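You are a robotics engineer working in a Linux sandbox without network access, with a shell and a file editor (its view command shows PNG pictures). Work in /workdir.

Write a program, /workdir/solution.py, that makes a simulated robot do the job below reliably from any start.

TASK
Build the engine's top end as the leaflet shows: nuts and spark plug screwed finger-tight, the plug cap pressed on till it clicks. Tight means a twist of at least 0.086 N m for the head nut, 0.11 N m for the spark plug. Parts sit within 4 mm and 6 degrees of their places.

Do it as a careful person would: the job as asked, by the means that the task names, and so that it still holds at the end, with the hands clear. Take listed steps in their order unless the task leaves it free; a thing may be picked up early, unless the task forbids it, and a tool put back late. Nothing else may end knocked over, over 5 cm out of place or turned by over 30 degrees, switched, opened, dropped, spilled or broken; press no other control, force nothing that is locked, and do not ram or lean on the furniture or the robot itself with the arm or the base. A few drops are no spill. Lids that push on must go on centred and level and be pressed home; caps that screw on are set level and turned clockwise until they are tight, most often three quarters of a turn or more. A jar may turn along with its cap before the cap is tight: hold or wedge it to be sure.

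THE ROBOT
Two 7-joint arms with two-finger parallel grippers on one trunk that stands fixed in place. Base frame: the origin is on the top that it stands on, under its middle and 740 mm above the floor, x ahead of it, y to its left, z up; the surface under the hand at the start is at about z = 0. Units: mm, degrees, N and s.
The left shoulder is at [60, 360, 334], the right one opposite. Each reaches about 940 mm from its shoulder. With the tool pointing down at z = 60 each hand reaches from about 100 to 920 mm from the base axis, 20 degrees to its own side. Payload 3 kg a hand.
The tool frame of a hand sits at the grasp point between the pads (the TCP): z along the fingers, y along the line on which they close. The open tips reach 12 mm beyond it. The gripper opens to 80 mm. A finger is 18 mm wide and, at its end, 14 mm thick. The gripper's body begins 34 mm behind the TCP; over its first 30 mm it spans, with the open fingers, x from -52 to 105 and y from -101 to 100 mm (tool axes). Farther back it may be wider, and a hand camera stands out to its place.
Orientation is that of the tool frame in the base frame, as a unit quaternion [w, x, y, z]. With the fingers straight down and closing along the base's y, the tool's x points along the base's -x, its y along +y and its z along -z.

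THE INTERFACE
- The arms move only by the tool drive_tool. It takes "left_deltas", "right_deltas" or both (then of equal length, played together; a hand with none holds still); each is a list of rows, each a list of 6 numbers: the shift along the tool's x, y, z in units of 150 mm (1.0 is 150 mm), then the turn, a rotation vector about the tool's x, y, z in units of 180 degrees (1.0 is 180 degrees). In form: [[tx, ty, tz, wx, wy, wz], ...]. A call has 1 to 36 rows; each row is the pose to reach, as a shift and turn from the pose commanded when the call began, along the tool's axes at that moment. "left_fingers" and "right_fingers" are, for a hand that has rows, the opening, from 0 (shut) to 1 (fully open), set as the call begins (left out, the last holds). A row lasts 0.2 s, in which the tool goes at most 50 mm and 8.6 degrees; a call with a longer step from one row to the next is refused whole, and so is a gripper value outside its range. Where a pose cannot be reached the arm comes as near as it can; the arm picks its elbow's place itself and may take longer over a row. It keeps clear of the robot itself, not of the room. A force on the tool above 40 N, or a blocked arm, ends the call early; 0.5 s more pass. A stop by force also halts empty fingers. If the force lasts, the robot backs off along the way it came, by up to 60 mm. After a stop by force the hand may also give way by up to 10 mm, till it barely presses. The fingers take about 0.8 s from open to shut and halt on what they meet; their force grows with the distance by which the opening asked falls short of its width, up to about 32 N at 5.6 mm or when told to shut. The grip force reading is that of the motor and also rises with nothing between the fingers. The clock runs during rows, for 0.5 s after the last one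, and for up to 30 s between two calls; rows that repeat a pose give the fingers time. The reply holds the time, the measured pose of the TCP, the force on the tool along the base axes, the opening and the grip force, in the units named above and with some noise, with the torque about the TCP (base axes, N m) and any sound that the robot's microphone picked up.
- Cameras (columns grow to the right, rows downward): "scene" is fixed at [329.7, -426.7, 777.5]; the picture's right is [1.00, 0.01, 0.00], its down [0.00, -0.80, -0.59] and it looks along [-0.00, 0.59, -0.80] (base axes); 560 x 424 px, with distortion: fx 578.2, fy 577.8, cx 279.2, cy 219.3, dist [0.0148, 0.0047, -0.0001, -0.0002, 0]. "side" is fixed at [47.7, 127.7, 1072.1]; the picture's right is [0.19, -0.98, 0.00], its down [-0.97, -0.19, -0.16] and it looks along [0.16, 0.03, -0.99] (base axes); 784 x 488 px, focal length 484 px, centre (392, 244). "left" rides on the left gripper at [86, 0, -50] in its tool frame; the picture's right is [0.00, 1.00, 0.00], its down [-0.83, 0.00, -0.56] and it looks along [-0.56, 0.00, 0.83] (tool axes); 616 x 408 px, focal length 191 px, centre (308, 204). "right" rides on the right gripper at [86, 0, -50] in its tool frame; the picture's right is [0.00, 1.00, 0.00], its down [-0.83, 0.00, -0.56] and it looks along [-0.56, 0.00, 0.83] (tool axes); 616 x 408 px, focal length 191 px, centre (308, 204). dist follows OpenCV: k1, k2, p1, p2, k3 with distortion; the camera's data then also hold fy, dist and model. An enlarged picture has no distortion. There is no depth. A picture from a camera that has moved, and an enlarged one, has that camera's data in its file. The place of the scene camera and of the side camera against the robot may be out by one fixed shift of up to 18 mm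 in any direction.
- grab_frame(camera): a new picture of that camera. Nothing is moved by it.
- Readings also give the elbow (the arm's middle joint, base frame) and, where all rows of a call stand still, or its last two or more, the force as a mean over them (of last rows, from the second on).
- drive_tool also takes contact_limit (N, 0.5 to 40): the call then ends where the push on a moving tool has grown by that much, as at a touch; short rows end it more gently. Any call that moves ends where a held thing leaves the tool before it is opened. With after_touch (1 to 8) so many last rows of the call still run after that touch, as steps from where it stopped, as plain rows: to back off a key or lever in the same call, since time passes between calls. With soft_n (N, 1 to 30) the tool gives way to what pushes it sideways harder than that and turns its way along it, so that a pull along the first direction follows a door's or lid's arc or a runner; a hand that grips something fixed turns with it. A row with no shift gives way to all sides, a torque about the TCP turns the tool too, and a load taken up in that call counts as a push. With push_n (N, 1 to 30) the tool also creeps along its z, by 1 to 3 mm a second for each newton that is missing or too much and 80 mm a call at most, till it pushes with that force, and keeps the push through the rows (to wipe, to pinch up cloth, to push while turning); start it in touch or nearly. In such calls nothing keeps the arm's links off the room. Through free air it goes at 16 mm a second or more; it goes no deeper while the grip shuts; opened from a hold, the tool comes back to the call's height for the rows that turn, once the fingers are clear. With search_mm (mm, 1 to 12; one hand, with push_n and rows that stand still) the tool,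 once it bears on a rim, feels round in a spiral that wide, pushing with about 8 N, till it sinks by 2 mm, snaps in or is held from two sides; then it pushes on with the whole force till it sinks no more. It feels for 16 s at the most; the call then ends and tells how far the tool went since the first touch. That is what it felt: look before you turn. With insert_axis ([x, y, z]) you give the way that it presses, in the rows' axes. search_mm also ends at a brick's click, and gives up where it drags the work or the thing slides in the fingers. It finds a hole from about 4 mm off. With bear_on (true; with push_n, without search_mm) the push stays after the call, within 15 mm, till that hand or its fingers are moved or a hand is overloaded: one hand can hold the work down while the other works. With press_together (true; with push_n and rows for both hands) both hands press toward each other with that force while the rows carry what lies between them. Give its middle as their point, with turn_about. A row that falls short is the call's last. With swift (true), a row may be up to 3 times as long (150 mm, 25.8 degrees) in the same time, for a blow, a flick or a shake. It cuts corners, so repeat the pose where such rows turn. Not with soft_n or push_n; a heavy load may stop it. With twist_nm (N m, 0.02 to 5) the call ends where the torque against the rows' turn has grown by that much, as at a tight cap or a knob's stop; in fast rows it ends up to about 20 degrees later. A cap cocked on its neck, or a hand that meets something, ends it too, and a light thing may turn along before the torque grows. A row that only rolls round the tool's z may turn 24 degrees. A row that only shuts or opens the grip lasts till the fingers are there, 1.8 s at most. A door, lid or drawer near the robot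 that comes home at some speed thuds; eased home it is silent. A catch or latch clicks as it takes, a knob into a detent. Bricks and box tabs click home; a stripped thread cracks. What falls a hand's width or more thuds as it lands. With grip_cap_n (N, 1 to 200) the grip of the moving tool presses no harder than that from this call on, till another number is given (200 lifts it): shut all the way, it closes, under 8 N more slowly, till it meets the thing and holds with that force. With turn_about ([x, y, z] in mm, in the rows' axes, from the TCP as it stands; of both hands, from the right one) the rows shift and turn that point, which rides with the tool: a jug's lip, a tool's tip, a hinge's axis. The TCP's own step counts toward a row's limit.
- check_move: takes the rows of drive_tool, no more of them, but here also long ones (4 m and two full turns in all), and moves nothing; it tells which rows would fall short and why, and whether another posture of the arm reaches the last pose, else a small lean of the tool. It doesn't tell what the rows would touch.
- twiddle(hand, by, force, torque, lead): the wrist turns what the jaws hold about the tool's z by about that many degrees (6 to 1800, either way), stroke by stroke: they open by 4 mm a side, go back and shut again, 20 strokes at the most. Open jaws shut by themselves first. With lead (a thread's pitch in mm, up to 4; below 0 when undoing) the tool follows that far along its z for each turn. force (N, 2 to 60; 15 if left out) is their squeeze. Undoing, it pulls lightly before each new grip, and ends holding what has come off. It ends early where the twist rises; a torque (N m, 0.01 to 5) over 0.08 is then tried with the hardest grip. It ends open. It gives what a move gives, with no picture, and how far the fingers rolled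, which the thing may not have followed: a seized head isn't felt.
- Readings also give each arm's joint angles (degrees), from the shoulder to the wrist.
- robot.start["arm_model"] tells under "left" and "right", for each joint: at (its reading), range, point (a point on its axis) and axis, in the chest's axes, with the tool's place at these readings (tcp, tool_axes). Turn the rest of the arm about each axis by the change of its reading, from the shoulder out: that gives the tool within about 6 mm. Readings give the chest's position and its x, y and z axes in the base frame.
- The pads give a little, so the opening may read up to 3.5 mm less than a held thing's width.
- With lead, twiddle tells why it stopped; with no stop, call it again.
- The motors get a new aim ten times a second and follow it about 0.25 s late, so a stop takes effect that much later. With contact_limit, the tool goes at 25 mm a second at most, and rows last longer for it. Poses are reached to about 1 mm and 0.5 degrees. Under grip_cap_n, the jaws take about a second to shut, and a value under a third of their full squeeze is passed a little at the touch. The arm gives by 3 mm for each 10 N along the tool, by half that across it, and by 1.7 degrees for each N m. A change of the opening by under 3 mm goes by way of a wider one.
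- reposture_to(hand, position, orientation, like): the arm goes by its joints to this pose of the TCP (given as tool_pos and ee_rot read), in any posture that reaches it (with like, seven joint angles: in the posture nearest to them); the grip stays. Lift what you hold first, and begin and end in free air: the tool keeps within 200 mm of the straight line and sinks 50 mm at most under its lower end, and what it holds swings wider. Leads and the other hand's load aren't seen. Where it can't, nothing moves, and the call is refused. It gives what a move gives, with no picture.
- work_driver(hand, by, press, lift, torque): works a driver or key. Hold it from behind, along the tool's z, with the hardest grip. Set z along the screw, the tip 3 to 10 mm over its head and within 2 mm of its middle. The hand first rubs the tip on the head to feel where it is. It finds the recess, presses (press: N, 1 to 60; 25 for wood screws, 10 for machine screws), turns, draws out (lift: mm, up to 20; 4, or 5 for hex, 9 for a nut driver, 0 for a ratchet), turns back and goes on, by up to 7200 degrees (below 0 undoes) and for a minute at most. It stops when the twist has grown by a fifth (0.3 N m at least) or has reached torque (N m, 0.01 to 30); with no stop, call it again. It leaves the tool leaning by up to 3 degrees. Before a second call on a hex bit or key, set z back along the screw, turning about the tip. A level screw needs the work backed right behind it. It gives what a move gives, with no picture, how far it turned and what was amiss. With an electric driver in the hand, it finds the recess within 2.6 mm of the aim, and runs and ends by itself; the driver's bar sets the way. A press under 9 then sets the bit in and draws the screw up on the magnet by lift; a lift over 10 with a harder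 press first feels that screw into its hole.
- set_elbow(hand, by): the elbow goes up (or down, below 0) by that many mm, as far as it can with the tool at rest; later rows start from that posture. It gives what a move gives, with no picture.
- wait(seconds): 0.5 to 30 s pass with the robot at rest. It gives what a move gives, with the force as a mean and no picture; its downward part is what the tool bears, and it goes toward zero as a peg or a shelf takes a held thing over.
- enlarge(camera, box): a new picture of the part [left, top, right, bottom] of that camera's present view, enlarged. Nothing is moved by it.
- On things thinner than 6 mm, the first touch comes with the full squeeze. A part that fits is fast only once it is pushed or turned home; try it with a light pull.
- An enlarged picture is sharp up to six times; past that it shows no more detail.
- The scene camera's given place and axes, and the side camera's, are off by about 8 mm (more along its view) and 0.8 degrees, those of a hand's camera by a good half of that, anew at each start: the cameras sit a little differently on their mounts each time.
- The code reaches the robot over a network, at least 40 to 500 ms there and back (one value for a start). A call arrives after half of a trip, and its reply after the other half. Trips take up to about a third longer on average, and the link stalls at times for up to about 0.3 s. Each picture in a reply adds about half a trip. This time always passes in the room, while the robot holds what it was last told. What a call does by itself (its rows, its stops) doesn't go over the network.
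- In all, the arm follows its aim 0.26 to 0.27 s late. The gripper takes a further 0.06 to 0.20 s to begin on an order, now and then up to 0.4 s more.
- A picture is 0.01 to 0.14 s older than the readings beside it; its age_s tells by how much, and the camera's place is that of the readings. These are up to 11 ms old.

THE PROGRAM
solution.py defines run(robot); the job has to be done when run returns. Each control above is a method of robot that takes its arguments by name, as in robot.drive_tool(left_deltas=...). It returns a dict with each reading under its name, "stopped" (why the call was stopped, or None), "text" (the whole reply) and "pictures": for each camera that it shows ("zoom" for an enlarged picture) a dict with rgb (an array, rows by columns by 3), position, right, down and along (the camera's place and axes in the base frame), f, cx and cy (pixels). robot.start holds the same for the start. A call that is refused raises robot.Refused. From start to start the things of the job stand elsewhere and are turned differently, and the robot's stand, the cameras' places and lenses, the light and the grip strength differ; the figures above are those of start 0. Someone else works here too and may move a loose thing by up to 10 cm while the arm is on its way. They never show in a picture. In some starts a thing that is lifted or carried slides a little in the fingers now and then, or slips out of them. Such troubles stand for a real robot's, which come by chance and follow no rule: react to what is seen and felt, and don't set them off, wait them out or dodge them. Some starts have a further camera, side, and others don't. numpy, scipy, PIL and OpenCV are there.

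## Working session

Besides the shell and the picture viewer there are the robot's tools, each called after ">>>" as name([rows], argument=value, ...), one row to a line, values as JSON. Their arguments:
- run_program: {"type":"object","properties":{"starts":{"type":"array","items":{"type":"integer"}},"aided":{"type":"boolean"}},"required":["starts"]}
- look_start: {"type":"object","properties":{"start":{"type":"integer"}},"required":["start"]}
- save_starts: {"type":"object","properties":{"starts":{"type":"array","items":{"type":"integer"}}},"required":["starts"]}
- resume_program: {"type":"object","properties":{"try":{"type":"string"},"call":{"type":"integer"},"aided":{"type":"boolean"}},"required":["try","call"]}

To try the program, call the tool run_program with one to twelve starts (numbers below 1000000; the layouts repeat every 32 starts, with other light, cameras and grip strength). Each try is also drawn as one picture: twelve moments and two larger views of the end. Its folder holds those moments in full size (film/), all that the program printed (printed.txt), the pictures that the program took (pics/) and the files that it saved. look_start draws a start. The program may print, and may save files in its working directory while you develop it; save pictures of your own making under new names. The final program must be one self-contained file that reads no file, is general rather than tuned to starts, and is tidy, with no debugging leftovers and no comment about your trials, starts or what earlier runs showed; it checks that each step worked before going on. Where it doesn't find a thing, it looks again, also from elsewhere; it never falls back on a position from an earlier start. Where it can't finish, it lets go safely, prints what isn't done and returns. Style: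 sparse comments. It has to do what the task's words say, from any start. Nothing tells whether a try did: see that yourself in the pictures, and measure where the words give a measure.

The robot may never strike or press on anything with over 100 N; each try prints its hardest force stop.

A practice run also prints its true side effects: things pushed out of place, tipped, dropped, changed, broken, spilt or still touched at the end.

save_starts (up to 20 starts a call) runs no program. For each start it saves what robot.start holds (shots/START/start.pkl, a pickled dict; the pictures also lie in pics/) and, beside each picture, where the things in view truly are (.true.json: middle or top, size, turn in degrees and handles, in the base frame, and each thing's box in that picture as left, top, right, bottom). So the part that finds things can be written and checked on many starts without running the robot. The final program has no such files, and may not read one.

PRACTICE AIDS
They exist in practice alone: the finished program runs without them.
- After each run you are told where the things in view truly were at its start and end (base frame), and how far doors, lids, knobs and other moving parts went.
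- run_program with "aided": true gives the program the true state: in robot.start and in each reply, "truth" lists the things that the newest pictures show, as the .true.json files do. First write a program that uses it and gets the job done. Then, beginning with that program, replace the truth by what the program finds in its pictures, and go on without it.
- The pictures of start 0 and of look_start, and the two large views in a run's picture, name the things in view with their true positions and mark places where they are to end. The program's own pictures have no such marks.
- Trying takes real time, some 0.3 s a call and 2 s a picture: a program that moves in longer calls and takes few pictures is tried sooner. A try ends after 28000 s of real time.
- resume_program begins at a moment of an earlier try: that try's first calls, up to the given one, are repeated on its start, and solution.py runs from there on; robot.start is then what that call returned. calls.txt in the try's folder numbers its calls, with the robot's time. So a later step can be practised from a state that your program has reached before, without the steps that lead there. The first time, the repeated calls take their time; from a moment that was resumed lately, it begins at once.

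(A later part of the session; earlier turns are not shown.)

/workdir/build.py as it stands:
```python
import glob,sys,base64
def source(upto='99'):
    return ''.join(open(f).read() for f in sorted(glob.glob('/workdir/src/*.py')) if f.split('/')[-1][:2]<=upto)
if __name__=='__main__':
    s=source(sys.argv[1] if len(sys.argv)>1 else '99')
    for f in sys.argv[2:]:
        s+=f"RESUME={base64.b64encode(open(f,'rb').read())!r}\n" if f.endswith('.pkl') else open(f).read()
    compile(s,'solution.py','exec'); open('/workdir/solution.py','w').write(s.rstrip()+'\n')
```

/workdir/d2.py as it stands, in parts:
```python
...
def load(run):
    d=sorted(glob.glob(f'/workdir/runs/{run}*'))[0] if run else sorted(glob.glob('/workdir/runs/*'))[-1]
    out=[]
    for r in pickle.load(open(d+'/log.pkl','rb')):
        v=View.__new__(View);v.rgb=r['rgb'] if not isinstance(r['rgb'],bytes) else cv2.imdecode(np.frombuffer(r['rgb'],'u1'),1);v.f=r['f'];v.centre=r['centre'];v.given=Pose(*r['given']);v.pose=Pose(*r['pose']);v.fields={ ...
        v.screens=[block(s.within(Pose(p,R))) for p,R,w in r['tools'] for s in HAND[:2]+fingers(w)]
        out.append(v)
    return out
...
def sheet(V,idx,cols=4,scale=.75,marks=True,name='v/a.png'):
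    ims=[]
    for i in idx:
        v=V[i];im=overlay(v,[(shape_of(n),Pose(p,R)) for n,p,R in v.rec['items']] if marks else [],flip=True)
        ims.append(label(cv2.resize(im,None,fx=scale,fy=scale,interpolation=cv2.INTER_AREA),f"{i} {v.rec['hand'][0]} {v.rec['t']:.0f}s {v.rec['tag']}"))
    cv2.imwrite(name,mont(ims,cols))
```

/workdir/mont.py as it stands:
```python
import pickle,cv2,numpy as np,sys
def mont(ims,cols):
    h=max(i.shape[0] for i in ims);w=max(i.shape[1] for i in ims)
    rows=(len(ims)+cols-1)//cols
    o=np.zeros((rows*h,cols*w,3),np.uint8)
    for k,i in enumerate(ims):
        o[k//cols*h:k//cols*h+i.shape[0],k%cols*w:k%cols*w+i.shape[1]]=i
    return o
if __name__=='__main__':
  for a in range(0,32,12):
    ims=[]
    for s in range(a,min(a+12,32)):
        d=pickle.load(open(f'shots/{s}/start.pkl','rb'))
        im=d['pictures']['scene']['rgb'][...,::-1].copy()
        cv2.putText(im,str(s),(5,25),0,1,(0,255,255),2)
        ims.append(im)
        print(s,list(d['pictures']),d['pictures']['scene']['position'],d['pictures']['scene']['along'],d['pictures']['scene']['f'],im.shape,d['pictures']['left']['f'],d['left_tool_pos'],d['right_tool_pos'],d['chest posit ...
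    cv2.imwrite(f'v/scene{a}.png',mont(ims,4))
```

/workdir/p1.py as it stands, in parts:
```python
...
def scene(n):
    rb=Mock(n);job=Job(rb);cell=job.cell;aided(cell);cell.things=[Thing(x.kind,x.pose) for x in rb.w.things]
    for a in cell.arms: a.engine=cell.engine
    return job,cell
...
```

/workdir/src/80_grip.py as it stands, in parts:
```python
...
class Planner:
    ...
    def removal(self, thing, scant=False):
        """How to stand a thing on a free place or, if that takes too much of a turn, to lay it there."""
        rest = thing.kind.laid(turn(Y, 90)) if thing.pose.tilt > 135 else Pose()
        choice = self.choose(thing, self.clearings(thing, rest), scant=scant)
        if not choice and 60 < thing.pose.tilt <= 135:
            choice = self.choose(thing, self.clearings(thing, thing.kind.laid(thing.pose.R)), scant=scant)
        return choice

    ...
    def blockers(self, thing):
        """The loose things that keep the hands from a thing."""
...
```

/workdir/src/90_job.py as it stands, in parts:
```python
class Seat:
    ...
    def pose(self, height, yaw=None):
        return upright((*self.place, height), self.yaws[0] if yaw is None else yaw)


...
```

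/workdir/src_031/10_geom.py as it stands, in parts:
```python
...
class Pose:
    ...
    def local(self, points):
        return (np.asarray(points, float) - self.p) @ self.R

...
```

```bash
cd /workdir; cat src/55_parts* src/70_cell*; cat p1.py; cat final.py
```

```text
STUDS = [(-23.0, 23.0), (23.0, -23.0), (-23.0, -23.0), (23.0, 23.0)]
DECK, STUD_TOP, POCKET_TOP, POCKET_Y = 100.0, 201.0, 78.0, -85.0
FINS = [(4.4, 21.5, 10.5), (4.4, -21.5, 10.5), (13.3, 0, 32), (23, 0, 15.5), (31.3, 0, 32), (38.3, 0, 30.5), (45.7, 0, 25.5)]
SIDEWAYS = Pose((0, 0, 0), turn(Y, 90))

ENGINE = Shape(
    [Body(square(59.8, 90, 0, 0, y=-24.9), 5.8, (1, 0, 0.5)),
     Body(square(27, 33, 6, 5, y=-79), POCKET_TOP, (1, 0.3, 0.3)),
     Body(square(34, 34, 86, 6), DECK, (1, 0, 0)),
     rod(45, -34, 34, (0, 0, 0), frame=Pose((0, 0, 50)) @ SIDEWAYS),
     rod(7.5, -64, 64, (0, 0, 0), frame=Pose((0, 0, 50)) @ SIDEWAYS),
     rod(19.8, DECK, 134, (0, 1, 0))] + [rod(3.4, DECK, STUD_TOP, (2, 1, 0), x, y) for x, y in STUDS],
    [(square(10.5, 15.5, POCKET_TOP, y=POCKET_Y), 2, Z)] + [hole(5.3, DECK, x, y) for x, y in STUDS[::2]], 2.0)
REED = Shape([Body(square(15, 3, 0), square(15, 9.6, 20), (0, 0.5, 0.5)), Body(square(15, 9.6, 20), 25, (0, 0.5, 0)),
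              Body(square(23, 18, 25, 7), 30, (1, 0.5, 1)), rod(12.5, 30, 49.5, (1, 1, 0.3))], [hole(8, 50)])
DOWEL = Shape([rod(5, 0, 16)], [hole(4, 16)], 0.6)
GASKET = Shape([Body(square(31.5, 31.5, 0, 5), 1.5, (1, 0, 0.5))],
               [hole(21.3, 1.5)] + [hole(5.3, 1.5, x, y) for x, y in STUDS], 1.5)
BARREL = Shape([Body(square(49, 33, 14, 10), 66, (1, 0.2, 0)), Body(square(33, 33, 0, 5), 14, (0, 0, 0)),
                rod(14, 33, 57, (1, 0.7, 0), frame=Pose((0, 0, 28), turn(X, 90)))],
               [(square(30.5, 30.5, 66, 5), 1, Z), hole(20, 66)] + [hole(5.2, 66, x, y, 1.5) for x, y in STUDS], 1.5)
HEAD = Shape([Body(square(48.5, 33, 0, 11), 5, (0.3, 0, 0.5)), Body(square(46, 31, 5, 8), 23.5, (0, 0, 0))],
             [hole(11.3, 24), hole(7.3, 24)] + [hole(r, 24, x, y) for x, y in STUDS for r in (4.3, 7.2)]
             + [(square(1, half, 24, x=s * x, y=y), 0.5, Z) for s in (-1, 1) for x, y, half in FINS], 1.0)
NUT = Shape([rod(7.3, 0.5, 1.4, (0.5, 0, 1)), rod(6.3, 1.2, 18, (1.5, 0.4, 0), sides=6)], [hole(4.2, 18, weight=1.5)], 0.7)
PLUG = Shape([rod(6.7, 0, 11.5, (0, 0.7, 0.4)), rod(9.3, 11.5, 22.4, (0, 0.7, 0.5)), rod(10, 22.4, 31.6, (1, 0.4, 0.2), sides=6),
              rod(8.1, 31.6, 33, (0.7, 0, 0)), rod(5.8, 33, 58, (0, 1, 0.5)), cone(5.8, 58, 5.1, 63.6, (0, 1, 0)),
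              rod(2.7, 63.6, 72.2, (2, 0.7, 0))])
CAP = Shape([rod(10.4, 0, 9, (0.5, 1, 1)), cone(10.4, 9, 9.2, 12, (0, 1, 0)), rod(9.2, 12, 43.5, (0.5, 1, 0)),
             cone(9.2, 43.5, 6.0, 49, (1, 1, 0))], [hole(3.5, 49, weight=1.5)])
LEANS = {PLUG: [(X, 23), (Y, 23), (X, 90)], DOWEL: [(X, 90)], GASKET: [(X, 17)]}
GASKET_FACE = ring(25.5, 1.5)
SHEET = Pose((0, 0, 0), turn(X, -28.7))
LEAFLET = Shape([Body(square(210, 0.5, 0), 301, frame=SHEET)], step=5)


class Hold:
    """Where a part may be gripped: about a point, at some turns of the hand, with the tool offset along its own axes."""

    def __init__(self, point, width, yaws=range(0, 360, 10), penalty=0.0, offset=(0, 0, 0)):
        self.point, self.width, self.yaws, self.penalty, self.offset = point, width, yaws, penalty, offset


def fingertips(heights, width, yaws=range(0, 360, 10)):
    """Holds by the very ends of the fingers, for a part in a tight place."""
    return [Hold((0, 0, z), width, yaws, 6 * abs(x) + 3 * abs(z - heights[0]), (x, 0, -8)) for z in heights for x in (0, 5, -5)]


class Kind:
    """A kind of part. Its edges match by about `usual`; it is the same after a turn of `period` (0: any turn)."""

    def __init__(self, name, shape, usual, solids, period, holds, scant_holds=(), looks=lambda view, pose, shape: True):
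        self.name, self.shape, self.solids, self.period = name, shape, solids, period
        self.usual, self.looks, self.holds, self.scant_holds = usual, looks, holds, scant_holds
        self.top = max(s.bounds[2, 1] for s in solids)
        self.skin = np.vstack([s.skin(16) for s in solids])
        self.middle = vec(0, 0, self.top / 2)
        self.size = 2 * norm(self.skin - self.middle, axis=1).max()
        self.corners = np.vstack([body.corners for body in shape.bodies])
        self.grain = float(np.clip(self.size / 25, 1.5, 4))

    def laid(self, R):
        """The pose of this orientation with the middle over the origin and the lowest point on it."""
        return Pose(np.r_[-(R @ self.middle)[:2], -(self.corners @ R[2]).min()], R)

    def spun(self, R, period):
        step = np.degrees(4 * self.grain / self.size)
        return [self.laid(turn(Z, a) @ R) for a in np.linspace(0, period, int(period / step) + 1, endpoint=False)]

    def standing(self):
        return self.spun(np.eye(3), self.period)

    def fallen(self):
        """The poses in which it leans on something or lies on the other faces of its hull."""
        hull = ConvexHull(self.corners)
        downs = [turn(axis, tilt) @ -Z for axis, tilt in [(X, 0), *LEANS.get(self.shape, ())]]
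        for face, plane in zip(hull.simplices, hull.equations) if self.shape not in LEANS else ():
            shares = np.linalg.lstsq((self.corners[face] - self.middle).T, plane[:3], rcond=None)[0]
            twins = turn(Z, np.arange(0, 360, self.period if self.period > 60 else 5)) @ plane[:3]
            if shares.min() > -1e-6 and (twins @ np.array(downs).T).max() < 0.98:
                downs.append(plane[:3])
        return [pose for down in downs[1:] for pose in self.spun(aligning(down, -Z), self.period if down[2] > 0.99 else 360)]


def shiny(view, pose, shape):
    """Whether the light varies along a part's edges as it does on bare metal."""
    colours = view.colours(pose.at(shape.seen_from(pose.local(view.pose.p), 150)[0]))
    return len(colours) > 5 and np.ptp(np.percentile(np.sqrt(colours.mean(1)), (10, 95))) > 1.6


def tinted(spots, low, high, least=0):
    """A test of how much redder than green a part is at some spots, those in glare left out."""
    def test(view, pose, _):
        r, g, _ = view.colours(pose.at(spots)).T
        redness = ((r - g) / (r + g))[np.maximum(r, g) < 248]
        return np.sum((low < redness) & (redness < high)) >= 0.4 * max(len(redness), least)
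    return test


def colourless(spots):
    """A test of whether a part is black, grey or white at some spots."""
    def test(view, pose, _):
        colours = view.colours(pose.at(spots))
        return np.sum(colours.min(1) > 0.68 * colours.max(1)) >= 0.6 * len(colours)
    return test


def gasket(name, low, high):
    return Kind(name, GASKET, 0.55, [Solid((-31.5, 31.5), (-31.5, 31.5), (0, 1.5), 5)], 90,
                [Hold(turn(Z, a) @ (x, 0, z), 63, (a, a + 180), penalty) for a in (0, 90)
                 for x, z, penalty in ((0, 9, 0), (0, 11, 10), (2, 11, 10), (-2, 11, 10), (28, 9, 60), (-28, 9, 60),
                                       (0, 13.5, 250), (7, 13.5, 255), (-7, 13.5, 255), (13, 13.5, 260), (-13, 13.5, 260))],
                looks=tinted(GASKET_FACE, low, high))


KINDS = {k.name: k for k in (
    Kind("reed valve", REED, 0.39, [Solid((-23, 23), (-18, 18), (0, 30), 7), post(12.5, 30, 50)], 180, [Hold((0, 0, 47), 25)],
         fingertips((45, 38), 25), colourless(np.vstack([square(19, 14, 28), ring(8, 42, sides=4)]))),
    Kind("dowel", DOWEL, 0.37, [post(5, 0, 16)], 0, [Hold((0, 0, 16), 10), Hold((0, 0, 15), 10, penalty=70, offset=(0, 0, -6.5))],
         fingertips((13, 9), 10), shiny),
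    gasket("base gasket", -1, -0.08),
    Kind("barrel", BARREL, 0.47, [Solid((-49, 49), (-33, 33), (0, 66), 10), Solid((-14, 14), (-57, -33), (14, 42))], 360,
         [Hold((x, 0, 68), 66, (0, 180), 4 * abs(x)) for x in (0, 12, -12, 24, -24)]
         + [Hold((x, 0, 70), 29, (90, 270), 150) for x in (34.5, -34.5)]),
    gasket("head gasket", 0.01, 1),
    Kind("head", HEAD, 0.42, [Solid((-49, 49), (-33, 33), (0, 24), 10)], 180,
         [Hold((x, 0, z), 66, (0, 180), 2.5 * abs(x) + 5 * (z - 17)) for x in (0, 16, -16, 32, -32) for z in (17, 27)]),
    Kind("nut", NUT, 0.44, [post(7.5, 0, 18)], 60,
         [Hold((0, 0, z), 13, range(a, a + 360, 60), 3 * abs(a) + 8 * (z - 17)) for a in (0, 10, -10, 20, -20) for z in (17, 23)],
         fingertips((15, 10), 14), shiny),
    Kind("spark plug", PLUG, 0.34, [post(12, 0, 33), post(6, 33, 73)], 60, [Hold((0, 0, 49), 12), Hold((0, 0, 62), 12, penalty=60)],
         fingertips((57, 40), 12) + fingertips((68,), 7), colourless(np.linspace(26 * Z, 58 * Z, 9))),
    Kind("plug cap", CAP, 0.47, [post(10.5, 0, 49)], 0, [Hold((0, 0, 40), 19), Hold((0, 0, 48), 19, penalty=40)],
         fingertips((40, 20), 19), tinted(np.linspace(10 * Z, 40 * Z, 9), 0.25, 1)))}
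CASE = [Solid((-60, 60), (-115, 65), (0, 6)), Solid((-27, 27), (-112, -40), (0, POCKET_TOP), 5),
        Solid((-34, 34), (-34, 34), (0, DECK), 5), post(20, DECK, 136)]
CASE += [post(r, -h, h).within(Pose((0, 0, 50)) @ SIDEWAYS) for r, h in ((45, 37), (18, 45), (8, 65))]
CASE += [post(3.5, DECK, STUD_TOP, x, y) for x, y in STUDS] + [post(7, 0, 12, x, y) for x in (-49, 49) for y in (-104, 54)]
HOLDER = [Solid((40, 90), (-310, -179), (0, 6)), Solid((40, 90), (-254, -179), (0, 32)), Solid((40, 90), (-310, -285), (0, 32)),
          Solid((40, 54), (-310, -179), (0, 32)), Solid((76, 90), (-310, -179), (0, 32))]
RACK = [Solid((-97, -53), (105, 286), (0, 4)), Solid((-91, -59), (106, 285), (0, 18))]


class Thing:
    def __init__(self, kind, pose):
        self.kind, self.pose = kind, pose

    @property
    def middle(self):
        return self.pose.at(self.kind.middle)

    def solids(self):
        return [s.within(self.pose) for s in self.kind.solids]


SAFE_Z = 300.0
PICTURE = vec(616, 408)
FOCAL = 190.7


def hand_pose(p, yaw=0.0, lean=0.0):
    """The tool pointing down, with its camera on the side away from `yaw`; `lean` turns the camera to look down."""
    return Pose(p, turn(Z, yaw) @ turn(Y, lean) @ DOWN)


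def view_pose(target, azimuth, elevation, distance, lean):
    """The tool's pose that puts its camera at this bearing from a target."""
    eye = target + distance * (turn(Z, azimuth) @ turn(Y, -elevation) @ X)
    R = hand_pose((0, 0, 0), azimuth + 180, lean).R
    return Pose(eye - R @ LENS.p, R)


class Cell:
    """The robot, and what it knows of the bench."""

    def __init__(self, robot):
        self.robot, self.state = robot, dict(robot.start)
        self.arms = [Arm(self, side) for side in ("left", "right")]
        self.arms[0].other, self.arms[1].other = self.arms[::-1]
        self.fixed = {"trunk": TRUNK, "bench": [Solid((-3000, 3000), (-3000, 3000), (-100, 0))]}
        self.things, self.lost = [], []
        self.engine = None
        self.ready = []
        self.wanted = [name for name in KINDS for _ in range({"dowel": 2, "nut": 4}.get(name, 1))]

    def call(self, control, **arguments):
        try:
            reply = getattr(self.robot, control)(**arguments)
        except self.robot.Refused as refusal:
            raise Failed(f"{control} was refused: {refusal}") from None
        self.state.update(reply)
        return reply

    def solids(self, skip=()):
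        return ([s for name, group in self.fixed.items() if name not in skip for s in group]
                + [s for thing in self.things if thing not in skip for s in thing.solids()])

    @contextlib.contextmanager
    def supposing(self, things, solids=()):
        """Lets plans be tried as if just these loose things, and some more solids, were there."""
        real = self.things, self.fixed
        self.things, self.fixed = things, dict(self.fixed, supposed=list(solids))
        try:
            yield
        finally:
            self.things, self.fixed = real

    def furnish(self, engine, doubt=0.0):
        """Sets out the fixed things of the work place round the engine stand."""
        self.engine = engine
        far = 2000
        self.fixed.update({name: [s.within(engine) for s in group] for name, group in {
            "engine": CASE, "holder": HOLDER, "rack": RACK,
            "walls": [Solid((-far, far), (410 - doubt, far), (0, far)), Solid((405 - doubt, far), (-far, far), (0, far))],
            "next job": [Solid((-130, 130), (-600, -420), (0, 32)), Solid((-130, 400), (-far, -580), (0, 260)),
                         Solid((165, 400), (-far, -450), (0, 265))]}.items()})

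    def picture(self, camera, box=None, tiles=1):
        """A camera's picture, or a part of it enlarged and put together from tiles."""
        if box is None:
            return self.call("grab_frame", camera=camera)["pictures"][camera]
        xs, ys = np.linspace(box[:2], box[2:], tiles + 1).T.tolist()
        parts = [[self.call("enlarge", camera=camera, box=[xs[i], ys[j], xs[i + 1], ys[j + 1]])["pictures"]["zoom"]
                  for i in range(tiles)] for j in range(tiles)]
        return dict(parts[0][0], rgb=np.vstack([np.hstack([part["rgb"] for part in row]) for row in parts]))

    def look(self, arm, target=None, size=None, tiles=1):
        """A view from a hand's camera; with a target, enlarged to show `size` mm round it."""
        box = None
        if target is not None:
            seen = (arm.pose @ LENS @ arm.mount).local(target)
            half = PICTURE / 2 / np.clip(PICTURE[1] * seen[2] ** 2 / (FOCAL * size * norm(seen)), 1.01, 6)
            middle = np.clip(PICTURE / 2 + FOCAL * seen[:2] / seen[2], half, PICTURE - half)
            box = np.r_[middle - half, middle + half]
        robot = [s.within(a.pose) for a in self.arms for s in HAND[:2] + fingers(a.opening)]
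        robot += arm.base + arm.links()[:-5] + arm.other.base + arm.other.links() + [s.within(arm.other.pose) for s in HAND[2:]]
        return View(self.picture(arm.side, box, tiles), arm.mount).behind(robot)

    def screened(self, view, skip=()):
        return view.behind(self.solids(("bench", "walls", "unseen", *skip)))

    def in_sight(self, eye, points, extra=(), skip=()):
        bodies = [block(s) for s in self.solids(("bench", "walls", "unseen", *skip)) + list(extra)]
        return 1 - np.any([b.hides(points, eye) for b in bodies], 0).mean()

    def make_way(self, arm, postures):
        """Takes the other arm to rest if it stands near any of these postures."""
        other = arm.other
        mine = np.vstack([arm.chain.balls(postures).reshape(-1, 3)] + [p.at(HAND_HULL[::4]) for p in arm.chain.tool(postures)])
        radii = np.r_[np.tile(arm.chain.radii, len(postures)), np.zeros(len(postures) * len(HAND_HULL[::4]))]

        def room(q):
            theirs = np.vstack([other.chain.balls(q)[0], other.chain.tool(q)[0].at(HAND_HULL[::4])])
            sizes = np.r_[other.chain.radii, np.full(len(HAND_HULL[::4]), 25)]
            return (norm(mine[:, None] - theirs, axis=-1) - radii[:, None] - sizes).min()

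        if room(other.q) > 60:
            return
        rests = np.array([(a, b, 0, c, 0, 180 - c - b, a) for a in range(-100, 101, 20) for b, c in ((-50, 145), (-45, 100), (-50, 50), (-10, 110))])
        rests = rests[other.link_gap(rests) > 20]
        rests = rests[other.hand_gap(other.chain.tool(rests), HAND_HULL) > 30]
        best = max([other.q, *rests], key=lambda q: min(room(q), 100) - 0.08 * norm(q - other.q))
        if norm(best - other.q) > 3:
            self.rise(other)
            other.travel(best)

    def rise(self, arm):
        """Lifts the hand straight up, as far toward a safe height as it is free to go."""
        shell = np.vstack([HAND_HULL, arm.load])
        now = arm.pose
        links, hand = min(8, arm.link_gap(arm.q[None], False)[0] - 2), min(4, arm.hand_gap([now], shell, (), False)[0] - 1)
        for height in np.arange(SAFE_Z - now.p[2], 10, -45):
            poses = [now + Z * h for h in np.arange(height, 0, -20)]
            path = arm.follow(arm.q, [now, poses[0]])
            if path is not None and arm.link_gap(path[1:], False).min() > links and arm.hand_gap(poses, shell, (), False).min() > hand:
                arm.move(poses[0], 40)
                return

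    def plan(self, arm, poses, load=np.zeros((0, 3))):
        """How to come to the first pose from above, so as to go on straight through the others: (cost, posture) or None."""
        shell = np.vstack([HAND_HULL, load])
        first = poses[0]
        for height in [*np.arange(SAFE_Z - first.p[2], 10, -45), 0]:
            above = [first + Z * h for h in np.arange(height, 0, -20)]
            if above and arm.hand_gap(above, shell, with_other=False).min() < 6:
                continue
            found = arm.posture(above[:1] + poses, with_other=False)
            if found:
                return found[1] + 0.1 * (SAFE_Z - first.p[2] - height), found[0]
            if arm.posture(poses, with_other=False) is None:
                return None
        return None

    def go(self, arm, poses):
        """Brings the hand to the first of some poses that it is then to pass."""
        path = arm.follow(arm.q, [arm.pose] + poses) if norm(arm.pose.p - poses[0].p) < 130 else None
        if path is not None and norm(rotvec(arm.pose.R.T @ poses[0].R)) < 100:
            between = [arm.pose.toward(poses[0], k) for k in np.linspace(0.1, 0.9, 9)]
            shell = np.vstack([HAND_SKIN, finger_skin(arm.opening, 10), arm.load])
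            if arm.link_gap(path, False).min() > 14 and arm.hand_gap(between, shell, with_other=False).min() > 6:
                self.make_way(arm, path[::2])
                return arm.reach(poses[0])
        plan = self.plan(arm, poses, arm.load)
        if plan is None:
            raise Failed(f"the {arm.side} arm does not reach {poses[0].p.round()}")
        path = arm.follow(plan[1], arm.chain.tool(plan[1]) + poses)
        self.rise(arm)
        self.make_way(arm, np.vstack([np.linspace(arm.q, plan[1], 6), plan[1] if path is None else path[::2]]))
        arm.travel(plan[1])
        arm.reach(poses[0], 12)

    def go_look(self, arm, target, bearings, skip=()):
        """Goes to the best of some (azimuth, elevation, distance, cost) from which a target is in sight, if there is one."""
        choices = []
        shell = np.vstack([HAND_HULL, finger_skin(arm.opening, 30)])
        around = target + 9 * np.vstack([np.eye(3), -np.eye(3)[:2]])
        for azimuth, elevation, distance, cost in sorted(bearings, key=lambda b: b[3]):
            if len(choices) > 24:
                break
            for lean in (0, 15, 30):
                pose = view_pose(target, azimuth, elevation, distance, lean)
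                off = elevation - 55.8 - lean
                if abs(off + 2) > 34 or arm.hand_gap([pose], shell, with_other=False)[0] < 25:
                    continue
                found = arm.posture([pose], with_other=False, need=20)
                if found:
                    choices.append((found[1] + cost + 0.9 * abs(off - 10), len(choices), pose))
        poses = (pose for _, _, pose in sorted(choices) if self.in_sight((pose @ LENS).p, around, arm.base + arm.other.base, skip) > 0.7)
        for pose in itertools.islice(poses, 3):
            with contextlib.suppress(Failed):
                self.go(arm, [pose])
                return True
        return False

    def close_view(self, target, size, elevation, avoid, skip=()):
        """A close view of a place from a side that is not among those to avoid, and is added to them: (arm, view)."""
        for arm in sorted(self.ready, key=lambda a: norm(a.pose.p - target)):
            bearings = [(arm.pose.yaw + a, elevation + e, r, abs(a) / 2 + 3 * e + r / 5)
                        for a in range(-180, 180, 20) for e in (0, 10, 20) for r in (200, 260)
                        if all(abs(wrap(arm.pose.yaw + a - other)) > 60 for other in avoid)]
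            if self.go_look(arm, target, bearings, skip):
                avoid.append(np.degrees(np.arctan2(*((arm.pose @ LENS).p - target)[1::-1])))
                return arm, self.look(arm, target + 10 * Z, size)
        return None, None


import sys
A=sys.argv[1:];sys.argv=['x']
exec(open('/workdir/mock.py').read().split("if __name__")[0])
def scene(n):
    rb=Mock(n);job=Job(rb);cell=job.cell;aided(cell);cell.things=[Thing(x.kind,x.pose) for x in rb.w.things]
    for a in cell.arms: a.engine=cell.engine
    return job,cell
def probe(job,t,scant=False):
    cell=job.cell
    for lean in range(0,90,10):
        G=job.planner.grips(t,lean,scant);out=[]
        for a in cell.ready:
            n=r=0;best=-99
            for _,g in G:
                tool=t.pose@g.pose;Q=a.chain.postures(tool);Q=Q[(abs(Q[:,0])<150)&(abs(Q[:,2])<100)]
                if len(Q): r+=1;best=max(best,a.link_gap(Q,False).max())
                n+=bool(cell.plan(a,[tool+Z*HOVER,tool]))
            out.append((a.side,r,round(float(best)),n))
        print(lean,len(G),out,flush=True)
if __name__=='__main__':
  for n,c in ((13,(-241,-121,8)),(16,(-131,-1,9)),(31,(-75,145,19))):
    job,cell=scene(n);t=min(cell.things,key=lambda t:norm(cell.engine.local(t.middle)-c));print(n,t.kind.name)
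    cell.things=[t];probe(job,t);print('scant');probe(job,t,True)
"""Writes the tidy program: src without its log, note and trace statements."""
import ast,sys,re
from build import source
s=source('99');drop=set()
for n in ast.walk(ast.parse(s)):
    if isinstance(n,ast.Expr) and isinstance(n.value,ast.Call) and getattr(n.value.func,'id','') in('log','note','trace'):
        drop|=set(range(n.lineno,n.end_lineno+1))
s=''.join(l for k,l in enumerate(s.splitlines(True),1) if k not in drop)
s=s.replace('except Failed as trouble:\n            self.','except Failed:\n            self.')
compile(s,'solution.py','exec');open(sys.argv[1] if sys.argv[1:] else 'solution.py','w').write(s.rstrip()+'\n')
```

```bash
cd /workdir; export OMP_NUM_THREADS=1; ls runs | tail -20; grep -n "plug cap\|TROUBLE\|Stopped" runs/*start206/log.txt | head -50; cat > q6.py <<'E'
from p1 import *
job,cell=scene(14)
for t in cell.things: print(t.kind.name,cell.engine.local(t.middle).round(),round(t.pose.tilt), t.pose.R[:,2].round(2))
t=[t for t in cell.things if t.kind.name=='plug cap'][0]
print(job.planner.removal(t))
print([b.kind.name for b in job.planner.blockers(t)])
E
timeout 500 python3 q6.py
```

```text
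027_start153
028_start164
028_start165
028_start174
028_start177
028_start179
028_start185
029_start16
030_start196
030_start197
030_start201
030_start205
030_start206
030_start211
030_start220
030_start223
031_start196
032_start196
033_start201
034_start201
18:[74 119s p17] examined plug cap [  70.03 -159.74   10.73] 2 [('plug cap', np.float64(0.51), 90), ('plug cap', np.float64(0.36), 91), ('plug cap', np.float64(0.19), 92), ('plug cap', np.float64(0.15), 0)]
19:[104 145s p21] survey [('barrel', -59.0, 362.0, 33.0, 0, 0.88), ('head', 92.0, 304.0, 12.0, 0, 1.01), ('base gasket', -75.0, 245.0, 19.0, 0, 0.94), ('head gasket', -75.0, 145.0, 19.0, 0, 0.8), ('spark plug', -69.0, -405.0, 36.0, 0, 1.13), ('reed valve', -99.0, 44.0, 25.0, 0, 0.91), ('nut', -123.0, -148.0, 9.0, 0, 0.99), ('nut', -96.0, -55.0, 9.0, 0, 0.98), ('nut', 115.0, -141.0, 9.0, 0, 0.88), ('nut', 149.0, -279.0, 8.0, 0, 0.87), ('dowel', 94.0, -1.0, 8.0, 0, 1.06), ('dowel', -202.0, -85.0, 8.0, 0, 0.95)] missing ['plug cap'] cpu 115
85:[389 558s p43] TROUBLE the left arm does not get to [434. 175. 230.]
219:[793 1833s p82] ===== plug cap real 2656 cpu 212 mem 229
220:[793 1833s p82] search plug cap None
221:[829 1910s p88] examined plug cap [  70.04 -161.11    9.89] 2 [('plug cap', np.float64(0.83), 90), ('plug cap', np.float64(0.19), 95), ('plug cap', np.float64(0.12), 180), ('plug cap', np.float64(0.1), 96)]
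222:[829 1910s p88] found plug cap 0.83 [  69.47 -160.77   10.13] 90.11 None
223:[829 1910s p88] survey [('plug cap', 69.0, -161.0, 10.0, 90, 0.83)] missing [] cpu 257
225:[829 1910s p88] TROUBLE no hand gets at the plug cap
226:[834 1927s p89] inspect plug cap [0.09 0.36 0.13] [ 0. -1. -1.] 0.14 [ 0.14  0.11  0.09  0.06  0.08  0.08  0.03 -0.02 -0.01 -0.01 -0.04 -0.07]
227:[836 1930s p90] inspect plug cap [0.02 0.78 0.47] [ 1.   0.5 38. ] 0.01 [-0.25 -0.3  -0.34 -0.37 -0.35 -0.35 -0.35 -0.34 -0.34 -0.37 -0.4  -0.38]
228:[836 1930s p90] search plug cap [  69.47 -160.77   10.13]
229:[940 2118s p105] examined plug cap [  39.84 -109.74   15.72] 2 [('plug cap', np.float64(0.15), 89), ('plug cap', np.float64(0.14), 93), ('plug cap', np.float64(0.13), 91), ('plug cap', np.float64(0.11), 177)]
230:[940 2118s p105] survey [] missing ['plug cap'] cpu 374
232:[940 2118s p105] search plug cap None
233:[982 2205s p111] examined plug cap [-35.75  59.06  14.91] 2 [('plug cap', np.float64(0.29), 95), ('plug cap', np.float64(0.2), 94), ('plug cap', np.float64(0.2), 93), ('plug cap', np.float64(0.18), 95)]
234:[1043 2306s p118] survey [] missing ['plug cap'] cpu 464
236:[1043 2306s p118] TROUBLE the plug cap was not found
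237:[1048 2331s p119] inspect plug cap [-0.27 -0.04  0.17] [ 1.  -0.5 -1. ] 0.31 [0.31 0.28 0.24 0.2  0.19 0.2  0.21 0.21 0.17 0.13 0.06 0.02]
238:[1052 2338s p120] inspect plug cap [0.04 0.1  0.02] [-0.5  0.  -1. ] 0.43 [0.43 0.42 0.39 0.39 0.39 0.34 0.27 0.28 0.28 0.28 0.24 0.18]
239:[1052 2338s p120] search plug cap [  0.    0.  240.1]
240:[1139 2484s p132] examined plug cap [-46.96 -91.99  17.46] 2 [('plug cap', np.float64(0.42), 86), ('plug cap', np.float64(0.39), 92), ('plug cap', np.float64(0.35), 97), ('plug cap', np.float64(0.3), 94)]
241:[1161 2504s p135] survey [] missing ['plug cap'] cpu 547
243:[1161 2504s p135] search plug cap None
244:[1240 2672s p148] examined plug cap [  69.72 -160.99   10.2 ] 2 [('plug cap', np.float64(0.86), 90), ('plug cap', np.float64(0.25), 94), ('plug cap', np.float64(0.19), 98), ('plug cap', np.float64(0.16), 90)]
245:[1240 2672s p148] found plug cap 0.65 [  69.19 -160.76    9.61] 89.65 None
246:[1240 2672s p148] survey [('plug cap', 69.0, -161.0, 10.0, 90, 0.65)] missing [] cpu 644
248:[1240 2672s p148] TROUBLE no hand gets at the plug cap
249:[1247 2690s p149] inspect plug cap [-0.44  0.24  0.27] [1. 0. 2.] 0.29 [0.27 0.27 0.28 0.29 0.24 0.16 0.14 0.14 0.11 0.1  0.06 0.  ]
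250:[1251 2698s p150] inspect plug cap [0.09 0.37 0.06] [-0.5 -0.  -1. ] 0.40 [0.4  0.39 0.37 0.36 0.34 0.31 0.27 0.28 0.29 0.29 0.24 0.13]
251:[1251 2698s p150] search plug cap [  69.19 -160.76    9.61]
252:[1302 2799s p158] examined plug cap [  69.82 -161.01    9.8 ] 2 [('plug cap', np.float64(0.85), 90), ('plug cap', np.float64(0.31), 93), ('plug cap', np.float64(0.14), 177), ('plug cap', np.float64(0.12), 0)]
253:[1302 2799s p158] found plug cap 0.85 [  69.45 -160.81   10.51] 90.07 None
254:[1302 2799s p158] survey [('plug cap', 69.0, -161.0, 11.0, 90, 0.85)] missing [] cpu 695
256:[1302 2799s p158] TROUBLE no hand gets at the plug cap
257:[1309 2820s p159] inspect plug cap [-0.14  0.3   0.08] [1. 0. 2.] 0.27 [ 0.25  0.25  0.25  0.27  0.22  0.14  0.12  0.12  0.1   0.09  0.04 -0.  ]
258:[1312 2825s p160] inspect plug cap [0.14 0.43 0.26] [ 1.  -0.5 -1. ] 0.18 [ 0.18  0.18  0.15  0.16  0.15  0.12  0.09  0.08  0.07  0.02 -0.02 -0.02]
259:[1312 2825s p160] search plug cap [  69.45 -160.81   10.51]
260:[1400 2966s p173] survey [] missing ['plug cap'] cpu 802
262:[1400 2966s p173] FAILED the plug cap was not found
264:[1400 2966s p173] STOPPED the plug cap was not found
base gasket [-75. 245.  19.] 0 [0. 0. 1.]
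barrel [-59. 362.  33.] 0 [0. 0. 1.]
head [ 92. 304.  12.] 0 [0. 0. 1.]
head gasket [-75. 145.  19.] 0 [0. 0. 1.]
nut [-122. -148.    9.] 0 [0. 0. 1.]
nut [-96. -55.   9.] 0 [0. 0. 1.]
nut [ 115. -141.    9.] 0 [0. 0. 1.]
nut [ 150. -279.    9.] 0 [0. 0. 1.]
dowel [-202.  -86.    8.] 0 [0. 0. 1.]
dowel [95. -1.  8.] 0 [0. 0. 1.]
reed valve [-99.  44.  25.] 0 [0. 0. 1.]
spark plug [ -67. -405.   36.] 0 [0. 0. 1.]
plug cap [  71. -161.    6.] 90 [-0.28 -0.96  0.  ]
None
[]
```

```bash
cd /workdir; ls runs/030_start206 runs/030_start206/pics | head -60; cat v3.py; cat d2.py; ls shots | head -50
```

```text
runs/030_start206:
calls.txt
ck_104_0.pkl
ck_173_1.pkl
ck_285_2.pkl
ck_331_3.pkl
ck_444_4.pkl
ck_500_5.pkl
ck_544_6.pkl
ck_592_7.pkl
ck_634_8.pkl
ck_667_9.pkl
ck_701_10.pkl
ck_749_11.pkl
ck_793_12.pkl
film
film.png
log.pkl
log.txt
pics
printed.txt
solution.py
trace.txt

runs/030_start206/pics:
000_left.json
000_left.png
000_right.json
000_right.png
000_scene.json
000_scene.png
000_side.json
000_side.png
001_scene.json
001_scene.png
002_zoom.json
002_zoom.png
003_zoom.json
003_zoom.png
004_zoom.json
004_zoom.png
009_zoom.json
009_zoom.png
012_zoom.json
012_zoom.png
016_zoom.json
016_zoom.png
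019_zoom.json
019_zoom.png
021_zoom.json
021_zoom.png
028_zoom.json
028_zoom.png
030_zoom.json
030_zoom.png
035_zoom.json
035_zoom.png
041_zoom.json
041_zoom.png
043_zoom.json
from d2 import *
ims=[]
for a in sys.argv[1:]:
    r,idx=a.split(':');V=load(r)
    for i in map(int,idx.split(',')):
        v=V[i];im=overlay(v,[(shape_of(n),Pose(p,R)) for n,p,R in v.rec['items']],flip=True)
        ims.append(label(cv2.resize(im,(462,306),interpolation=cv2.INTER_AREA),f"{r} {i} {v.rec['hand'][0]} {v.rec['t']:.0f}s {v.rec['tag']}"))
cv2.imwrite('v/a.png',mont(ims,4))
import pickle,time,glob,sys
from build import source
from mont import mont
from dev import hcat,vcat
def log(*a): pass
def note(*a): pass
exec(source('99'))
def overlay(view,items,crop=None,size=400,flip=False):
    im=view.rgb[...,::-1].copy(); im=(255*(im/255.)**.8).astype('u1')
    x0=y0=0;s=1
    P=[view.project(pose.at(view.edges(sh,pose)[0])) for sh,pose in items]
    if crop and sum(map(len,P)):
        a=np.vstack(P);c=(a.min(0)+a.max(0))/2;h=np.ptp(a,axis=0).max()*crop/2+4
        x0,y0=c-h;s=size/(2*h)
        im=cv2.warpAffine(im,np.array([[s,0,-x0*s],[0,s,-y0*s]]),(size,size),flags=cv2.INTER_CUBIC)
    elif crop: im=cv2.resize(im,(size,size))
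    for k,a in enumerate(P):
        for u in (a-(x0,y0))*s: cv2.circle(im,(int(u[0]*16),int(u[1]*16)),10,[(0,255,0),(255,0,255),(0,200,255)][k%3],-1,cv2.LINE_AA,4)
    return im[::-1,::-1].copy() if flip else im
def label(im,t):
    cv2.putText(im,t,(3,14),0,.45,(0,0,0),3);cv2.putText(im,t,(3,14),0,.45,(0,255,255),1);return im
np.set_printoptions(precision=2,suppress=True,linewidth=170)
def tune(make,params,score,steps=(.8,.4,.2,.1)):
    p=dict(params);best=score(make(**p))
    for s in steps:
        for k in p:
            for d in (1,-1):
                for _ in range(6):
                    q=dict(p);q[k]=round(q[k]+d*s,2);v=score(make(**q))
                    if v<=best:break
                    p,best=q,v
    return p,best
def load(run):
    d=sorted(glob.glob(f'/workdir/runs/{run}*'))[0] if run else sorted(glob.glob('/workdir/runs/*'))[-1]
    out=[]
    for r in pickle.load(open(d+'/log.pkl','rb')):
        v=View.__new__(View);v.rgb=r['rgb'] if not isinstance(r['rgb'],bytes) else cv2.imdecode(np.frombuffer(r['rgb'],'u1'),1);v.f=r['f'];v.centre=r['centre'];v.given=Pose(*r['given']);v.pose=Pose(*r['pose']);v.fields={};v.rec=r
        v.screens=[block(s.within(Pose(p,R))) for p,R,w in r['tools'] for s in HAND[:2]+fingers(w)]
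        out.append(v)
    return out
def shape_of(n): return KINDS[n].shape if n in KINDS else globals()[n]
def sheet(V,idx,cols=4,scale=.75,marks=True,name='v/a.png'):
    ims=[]
    for i in idx:
        v=V[i];im=overlay(v,[(shape_of(n),Pose(p,R)) for n,p,R in v.rec['items']] if marks else [],flip=True)
        ims.append(label(cv2.resize(im,None,fx=scale,fy=scale,interpolation=cv2.INTER_AREA),f"{i} {v.rec['hand'][0]} {v.rec['t']:.0f}s {v.rec['tag']}"))
    cv2.imwrite(name,mont(ims,cols))
0
1
10
11
12
13
14
15
16
17
18
19
2
20
21
22
23
24
25
26
27
28
29
3
30
31
32
36
37
4
5
6
61
64
68
7
8
9
```

>>> look_start(start=206)

```text
time_s: 0.0
left_tool_pos: [314.2, 420.8, 400.9]
left_ee_rot: [0.0, 0.0, 1.0, 0.0]
left_wrist_force: [-0.3, 0.3, -0.7]
left_ft_torque: [-0.01, 0.02, 0.02]
left_grip_width: 80.2
left_gripper_force: 0.1
left_joint angles: [-7.3, -56.7, -4.4, 154.1, -3.7, 82.5, -9.2]
left_elbow: [-159.2, 340.1, 577.3]
right_tool_pos: [542.5, 76.7, 361.4]
right_ee_rot: [0.0, 0.0, 1.0, 0.0]
right_wrist_force: [0.4, -0.2, -0.9]
right_ft_torque: [-0.01, 0.0, -0.01]
right_grip_width: 80.0
right_gripper_force: 0.1
right_joint angles: [38.7, 17.2, 4.0, 91.2, -1.2, 71.6, 42.8]
right_elbow: [187.9, -251.3, 611.4]
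chest position: [0.0, 0.2, 334.2]
chest axes: [[1.0, 0.0004, 0.0], [-0.0004, 1.0, 0.0], [0.0, 0.0, 1.0]]
pictures: runs/035_start206/pics/000_scene.png, runs/035_start206/pics/000_right.png, runs/035_start206/pics/000_left.png, runs/035_start206/pics/000_side.png
```

```bash
cd /workdir; export OMP_NUM_THREADS=1; cat > q7.py <<'E'
from d2 import *
V=load('030_start206')
for i,v in enumerate(V):
    if 14<=i<=18 or 85<=i<=89: print(i,v.rec['t'],v.rec['tag'],[x[0] for x in v.rec['items']])
sheet(V,[15,16,86,87],2,1.0,False)
E
python3 q7.py; cat shots/14/pics/000_scene.true.json | python3 -c "
import json,sys
d=json.load(sys.stdin)
for t in (d if isinstance(d,list) else d.get('things',d)): print(t)" | head -30
```

```text
14 78.8  []
15 115.1  []
16 118.7  []
17 128.3  []
18 133.4  []
85 1860.8 plug cap []
86 1897.2 plug cap []
87 1909.5 plug cap []
88 1926.6 plug cap ['plug cap']
89 1930.3 plug cap ['plug cap']
{'name': 'hollow dowel', 'centre': [118.0, 69.0, 8.0], 'size': [10.0, 10.0, 16.0], 'yaw': -150.0, 'tilt': 0, 'foot_top_z': [0.0, 16.0]}
{'name': 'hollow dowel', 'centre': [415.0, 154.0, 8.0], 'size': [10.0, 10.0, 16.0], 'yaw': 46.0, 'tilt': 0, 'foot_top_z': [0.0, 16.0], 'box': [326, 276, 331, 283]}
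{'name': 'base gasket', 'centre': [245.0, 400.0, 19.0], 'size': [63.0, 63.0, 2.0], 'yaw': -90.0, 'tilt': 0, 'foot_top_z': [18.0, 20.0], 'box': [174, 251, 210, 277]}
{'name': 'head gasket', 'centre': [245.0, 300.0, 19.0], 'size': [63.0, 63.0, 2.0], 'yaw': -90.0, 'tilt': 0, 'foot_top_z': [18.0, 20.0], 'box': [200, 272, 242, 300]}
{'name': 'cylinder barrel', 'centre': [260.0, 505.0, 33.0], 'size': [98.0, 90.0, 66.0], 'yaw': -7.0, 'tilt': 0, 'foot_top_z': [0.0, 66.0], 'box': [155, 209, 187, 252]}
{'name': 'cylinder head', 'centre': [412.0, 459.0, 12.0], 'size': [98.0, 66.0, 24.0], 'yaw': -77.0, 'tilt': 0, 'foot_top_z': [0.0, 24.0], 'box': [205, 209, 252, 239]}
{'name': 'reed valve', 'centre': [221.0, 199.0, 25.0], 'size': [46.0, 36.0, 50.0], 'yaw': 35.0, 'tilt': 0, 'foot_top_z': [0.0, 50.0], 'box': [236, 299, 258, 328]}
{'name': 'head nut', 'centre': [470.0, -124.0, 9.0], 'size': [15.0, 13.0, 18.0], 'yaw': -166.0, 'tilt': 0, 'foot_top_z': [0.0, 18.0], 'box': [459, 327, 469, 340]}
{'name': 'head nut', 'centre': [224.0, 100.0, 9.0], 'size': [15.0, 13.0, 18.0], 'yaw': -66.0, 'tilt': 0, 'foot_top_z': [0.0, 18.0], 'box': [283, 339, 291, 351]}
{'name': 'head nut', 'centre': [198.0, 7.0, 9.0], 'size': [15.0, 13.0, 18.0], 'yaw': -175.0, 'tilt': 0, 'foot_top_z': [0.0, 18.0], 'box': [312, 374, 322, 388]}
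{'name': 'head nut', 'centre': [435.0, 14.0, 9.0], 'size': [15.0, 13.0, 18.0], 'yaw': 35.0, 'tilt': 0, 'foot_top_z': [0.0, 18.0], 'box': [386, 302, 395, 313]}
{'name': 'spark plug', 'centre': [253.0, -250.0, 36.0], 'size': [24.0, 21.0, 72.0], 'yaw': 72.0, 'tilt': 0, 'foot_top_z': [0.0, 73.0]}
{'name': 'plug cap', 'centre': [391.0, -6.0, 9.0], 'size': [20.0, 20.0, 49.0], 'yaw': -106.0, 'tilt': 90, 'foot_top_z': [-4.0, 23.0], 'box': [375, 315, 399, 333]}
{'name': 'top end leaflet', 'centre': [590.0, 124.0, 133.0], 'size': [420.0, 193.0, 265.0], 'yaw': -92.0, 'tilt': 0, 'foot_top_z': [0.0, 265.0], 'box': [291, 109, 517, 321]}
```

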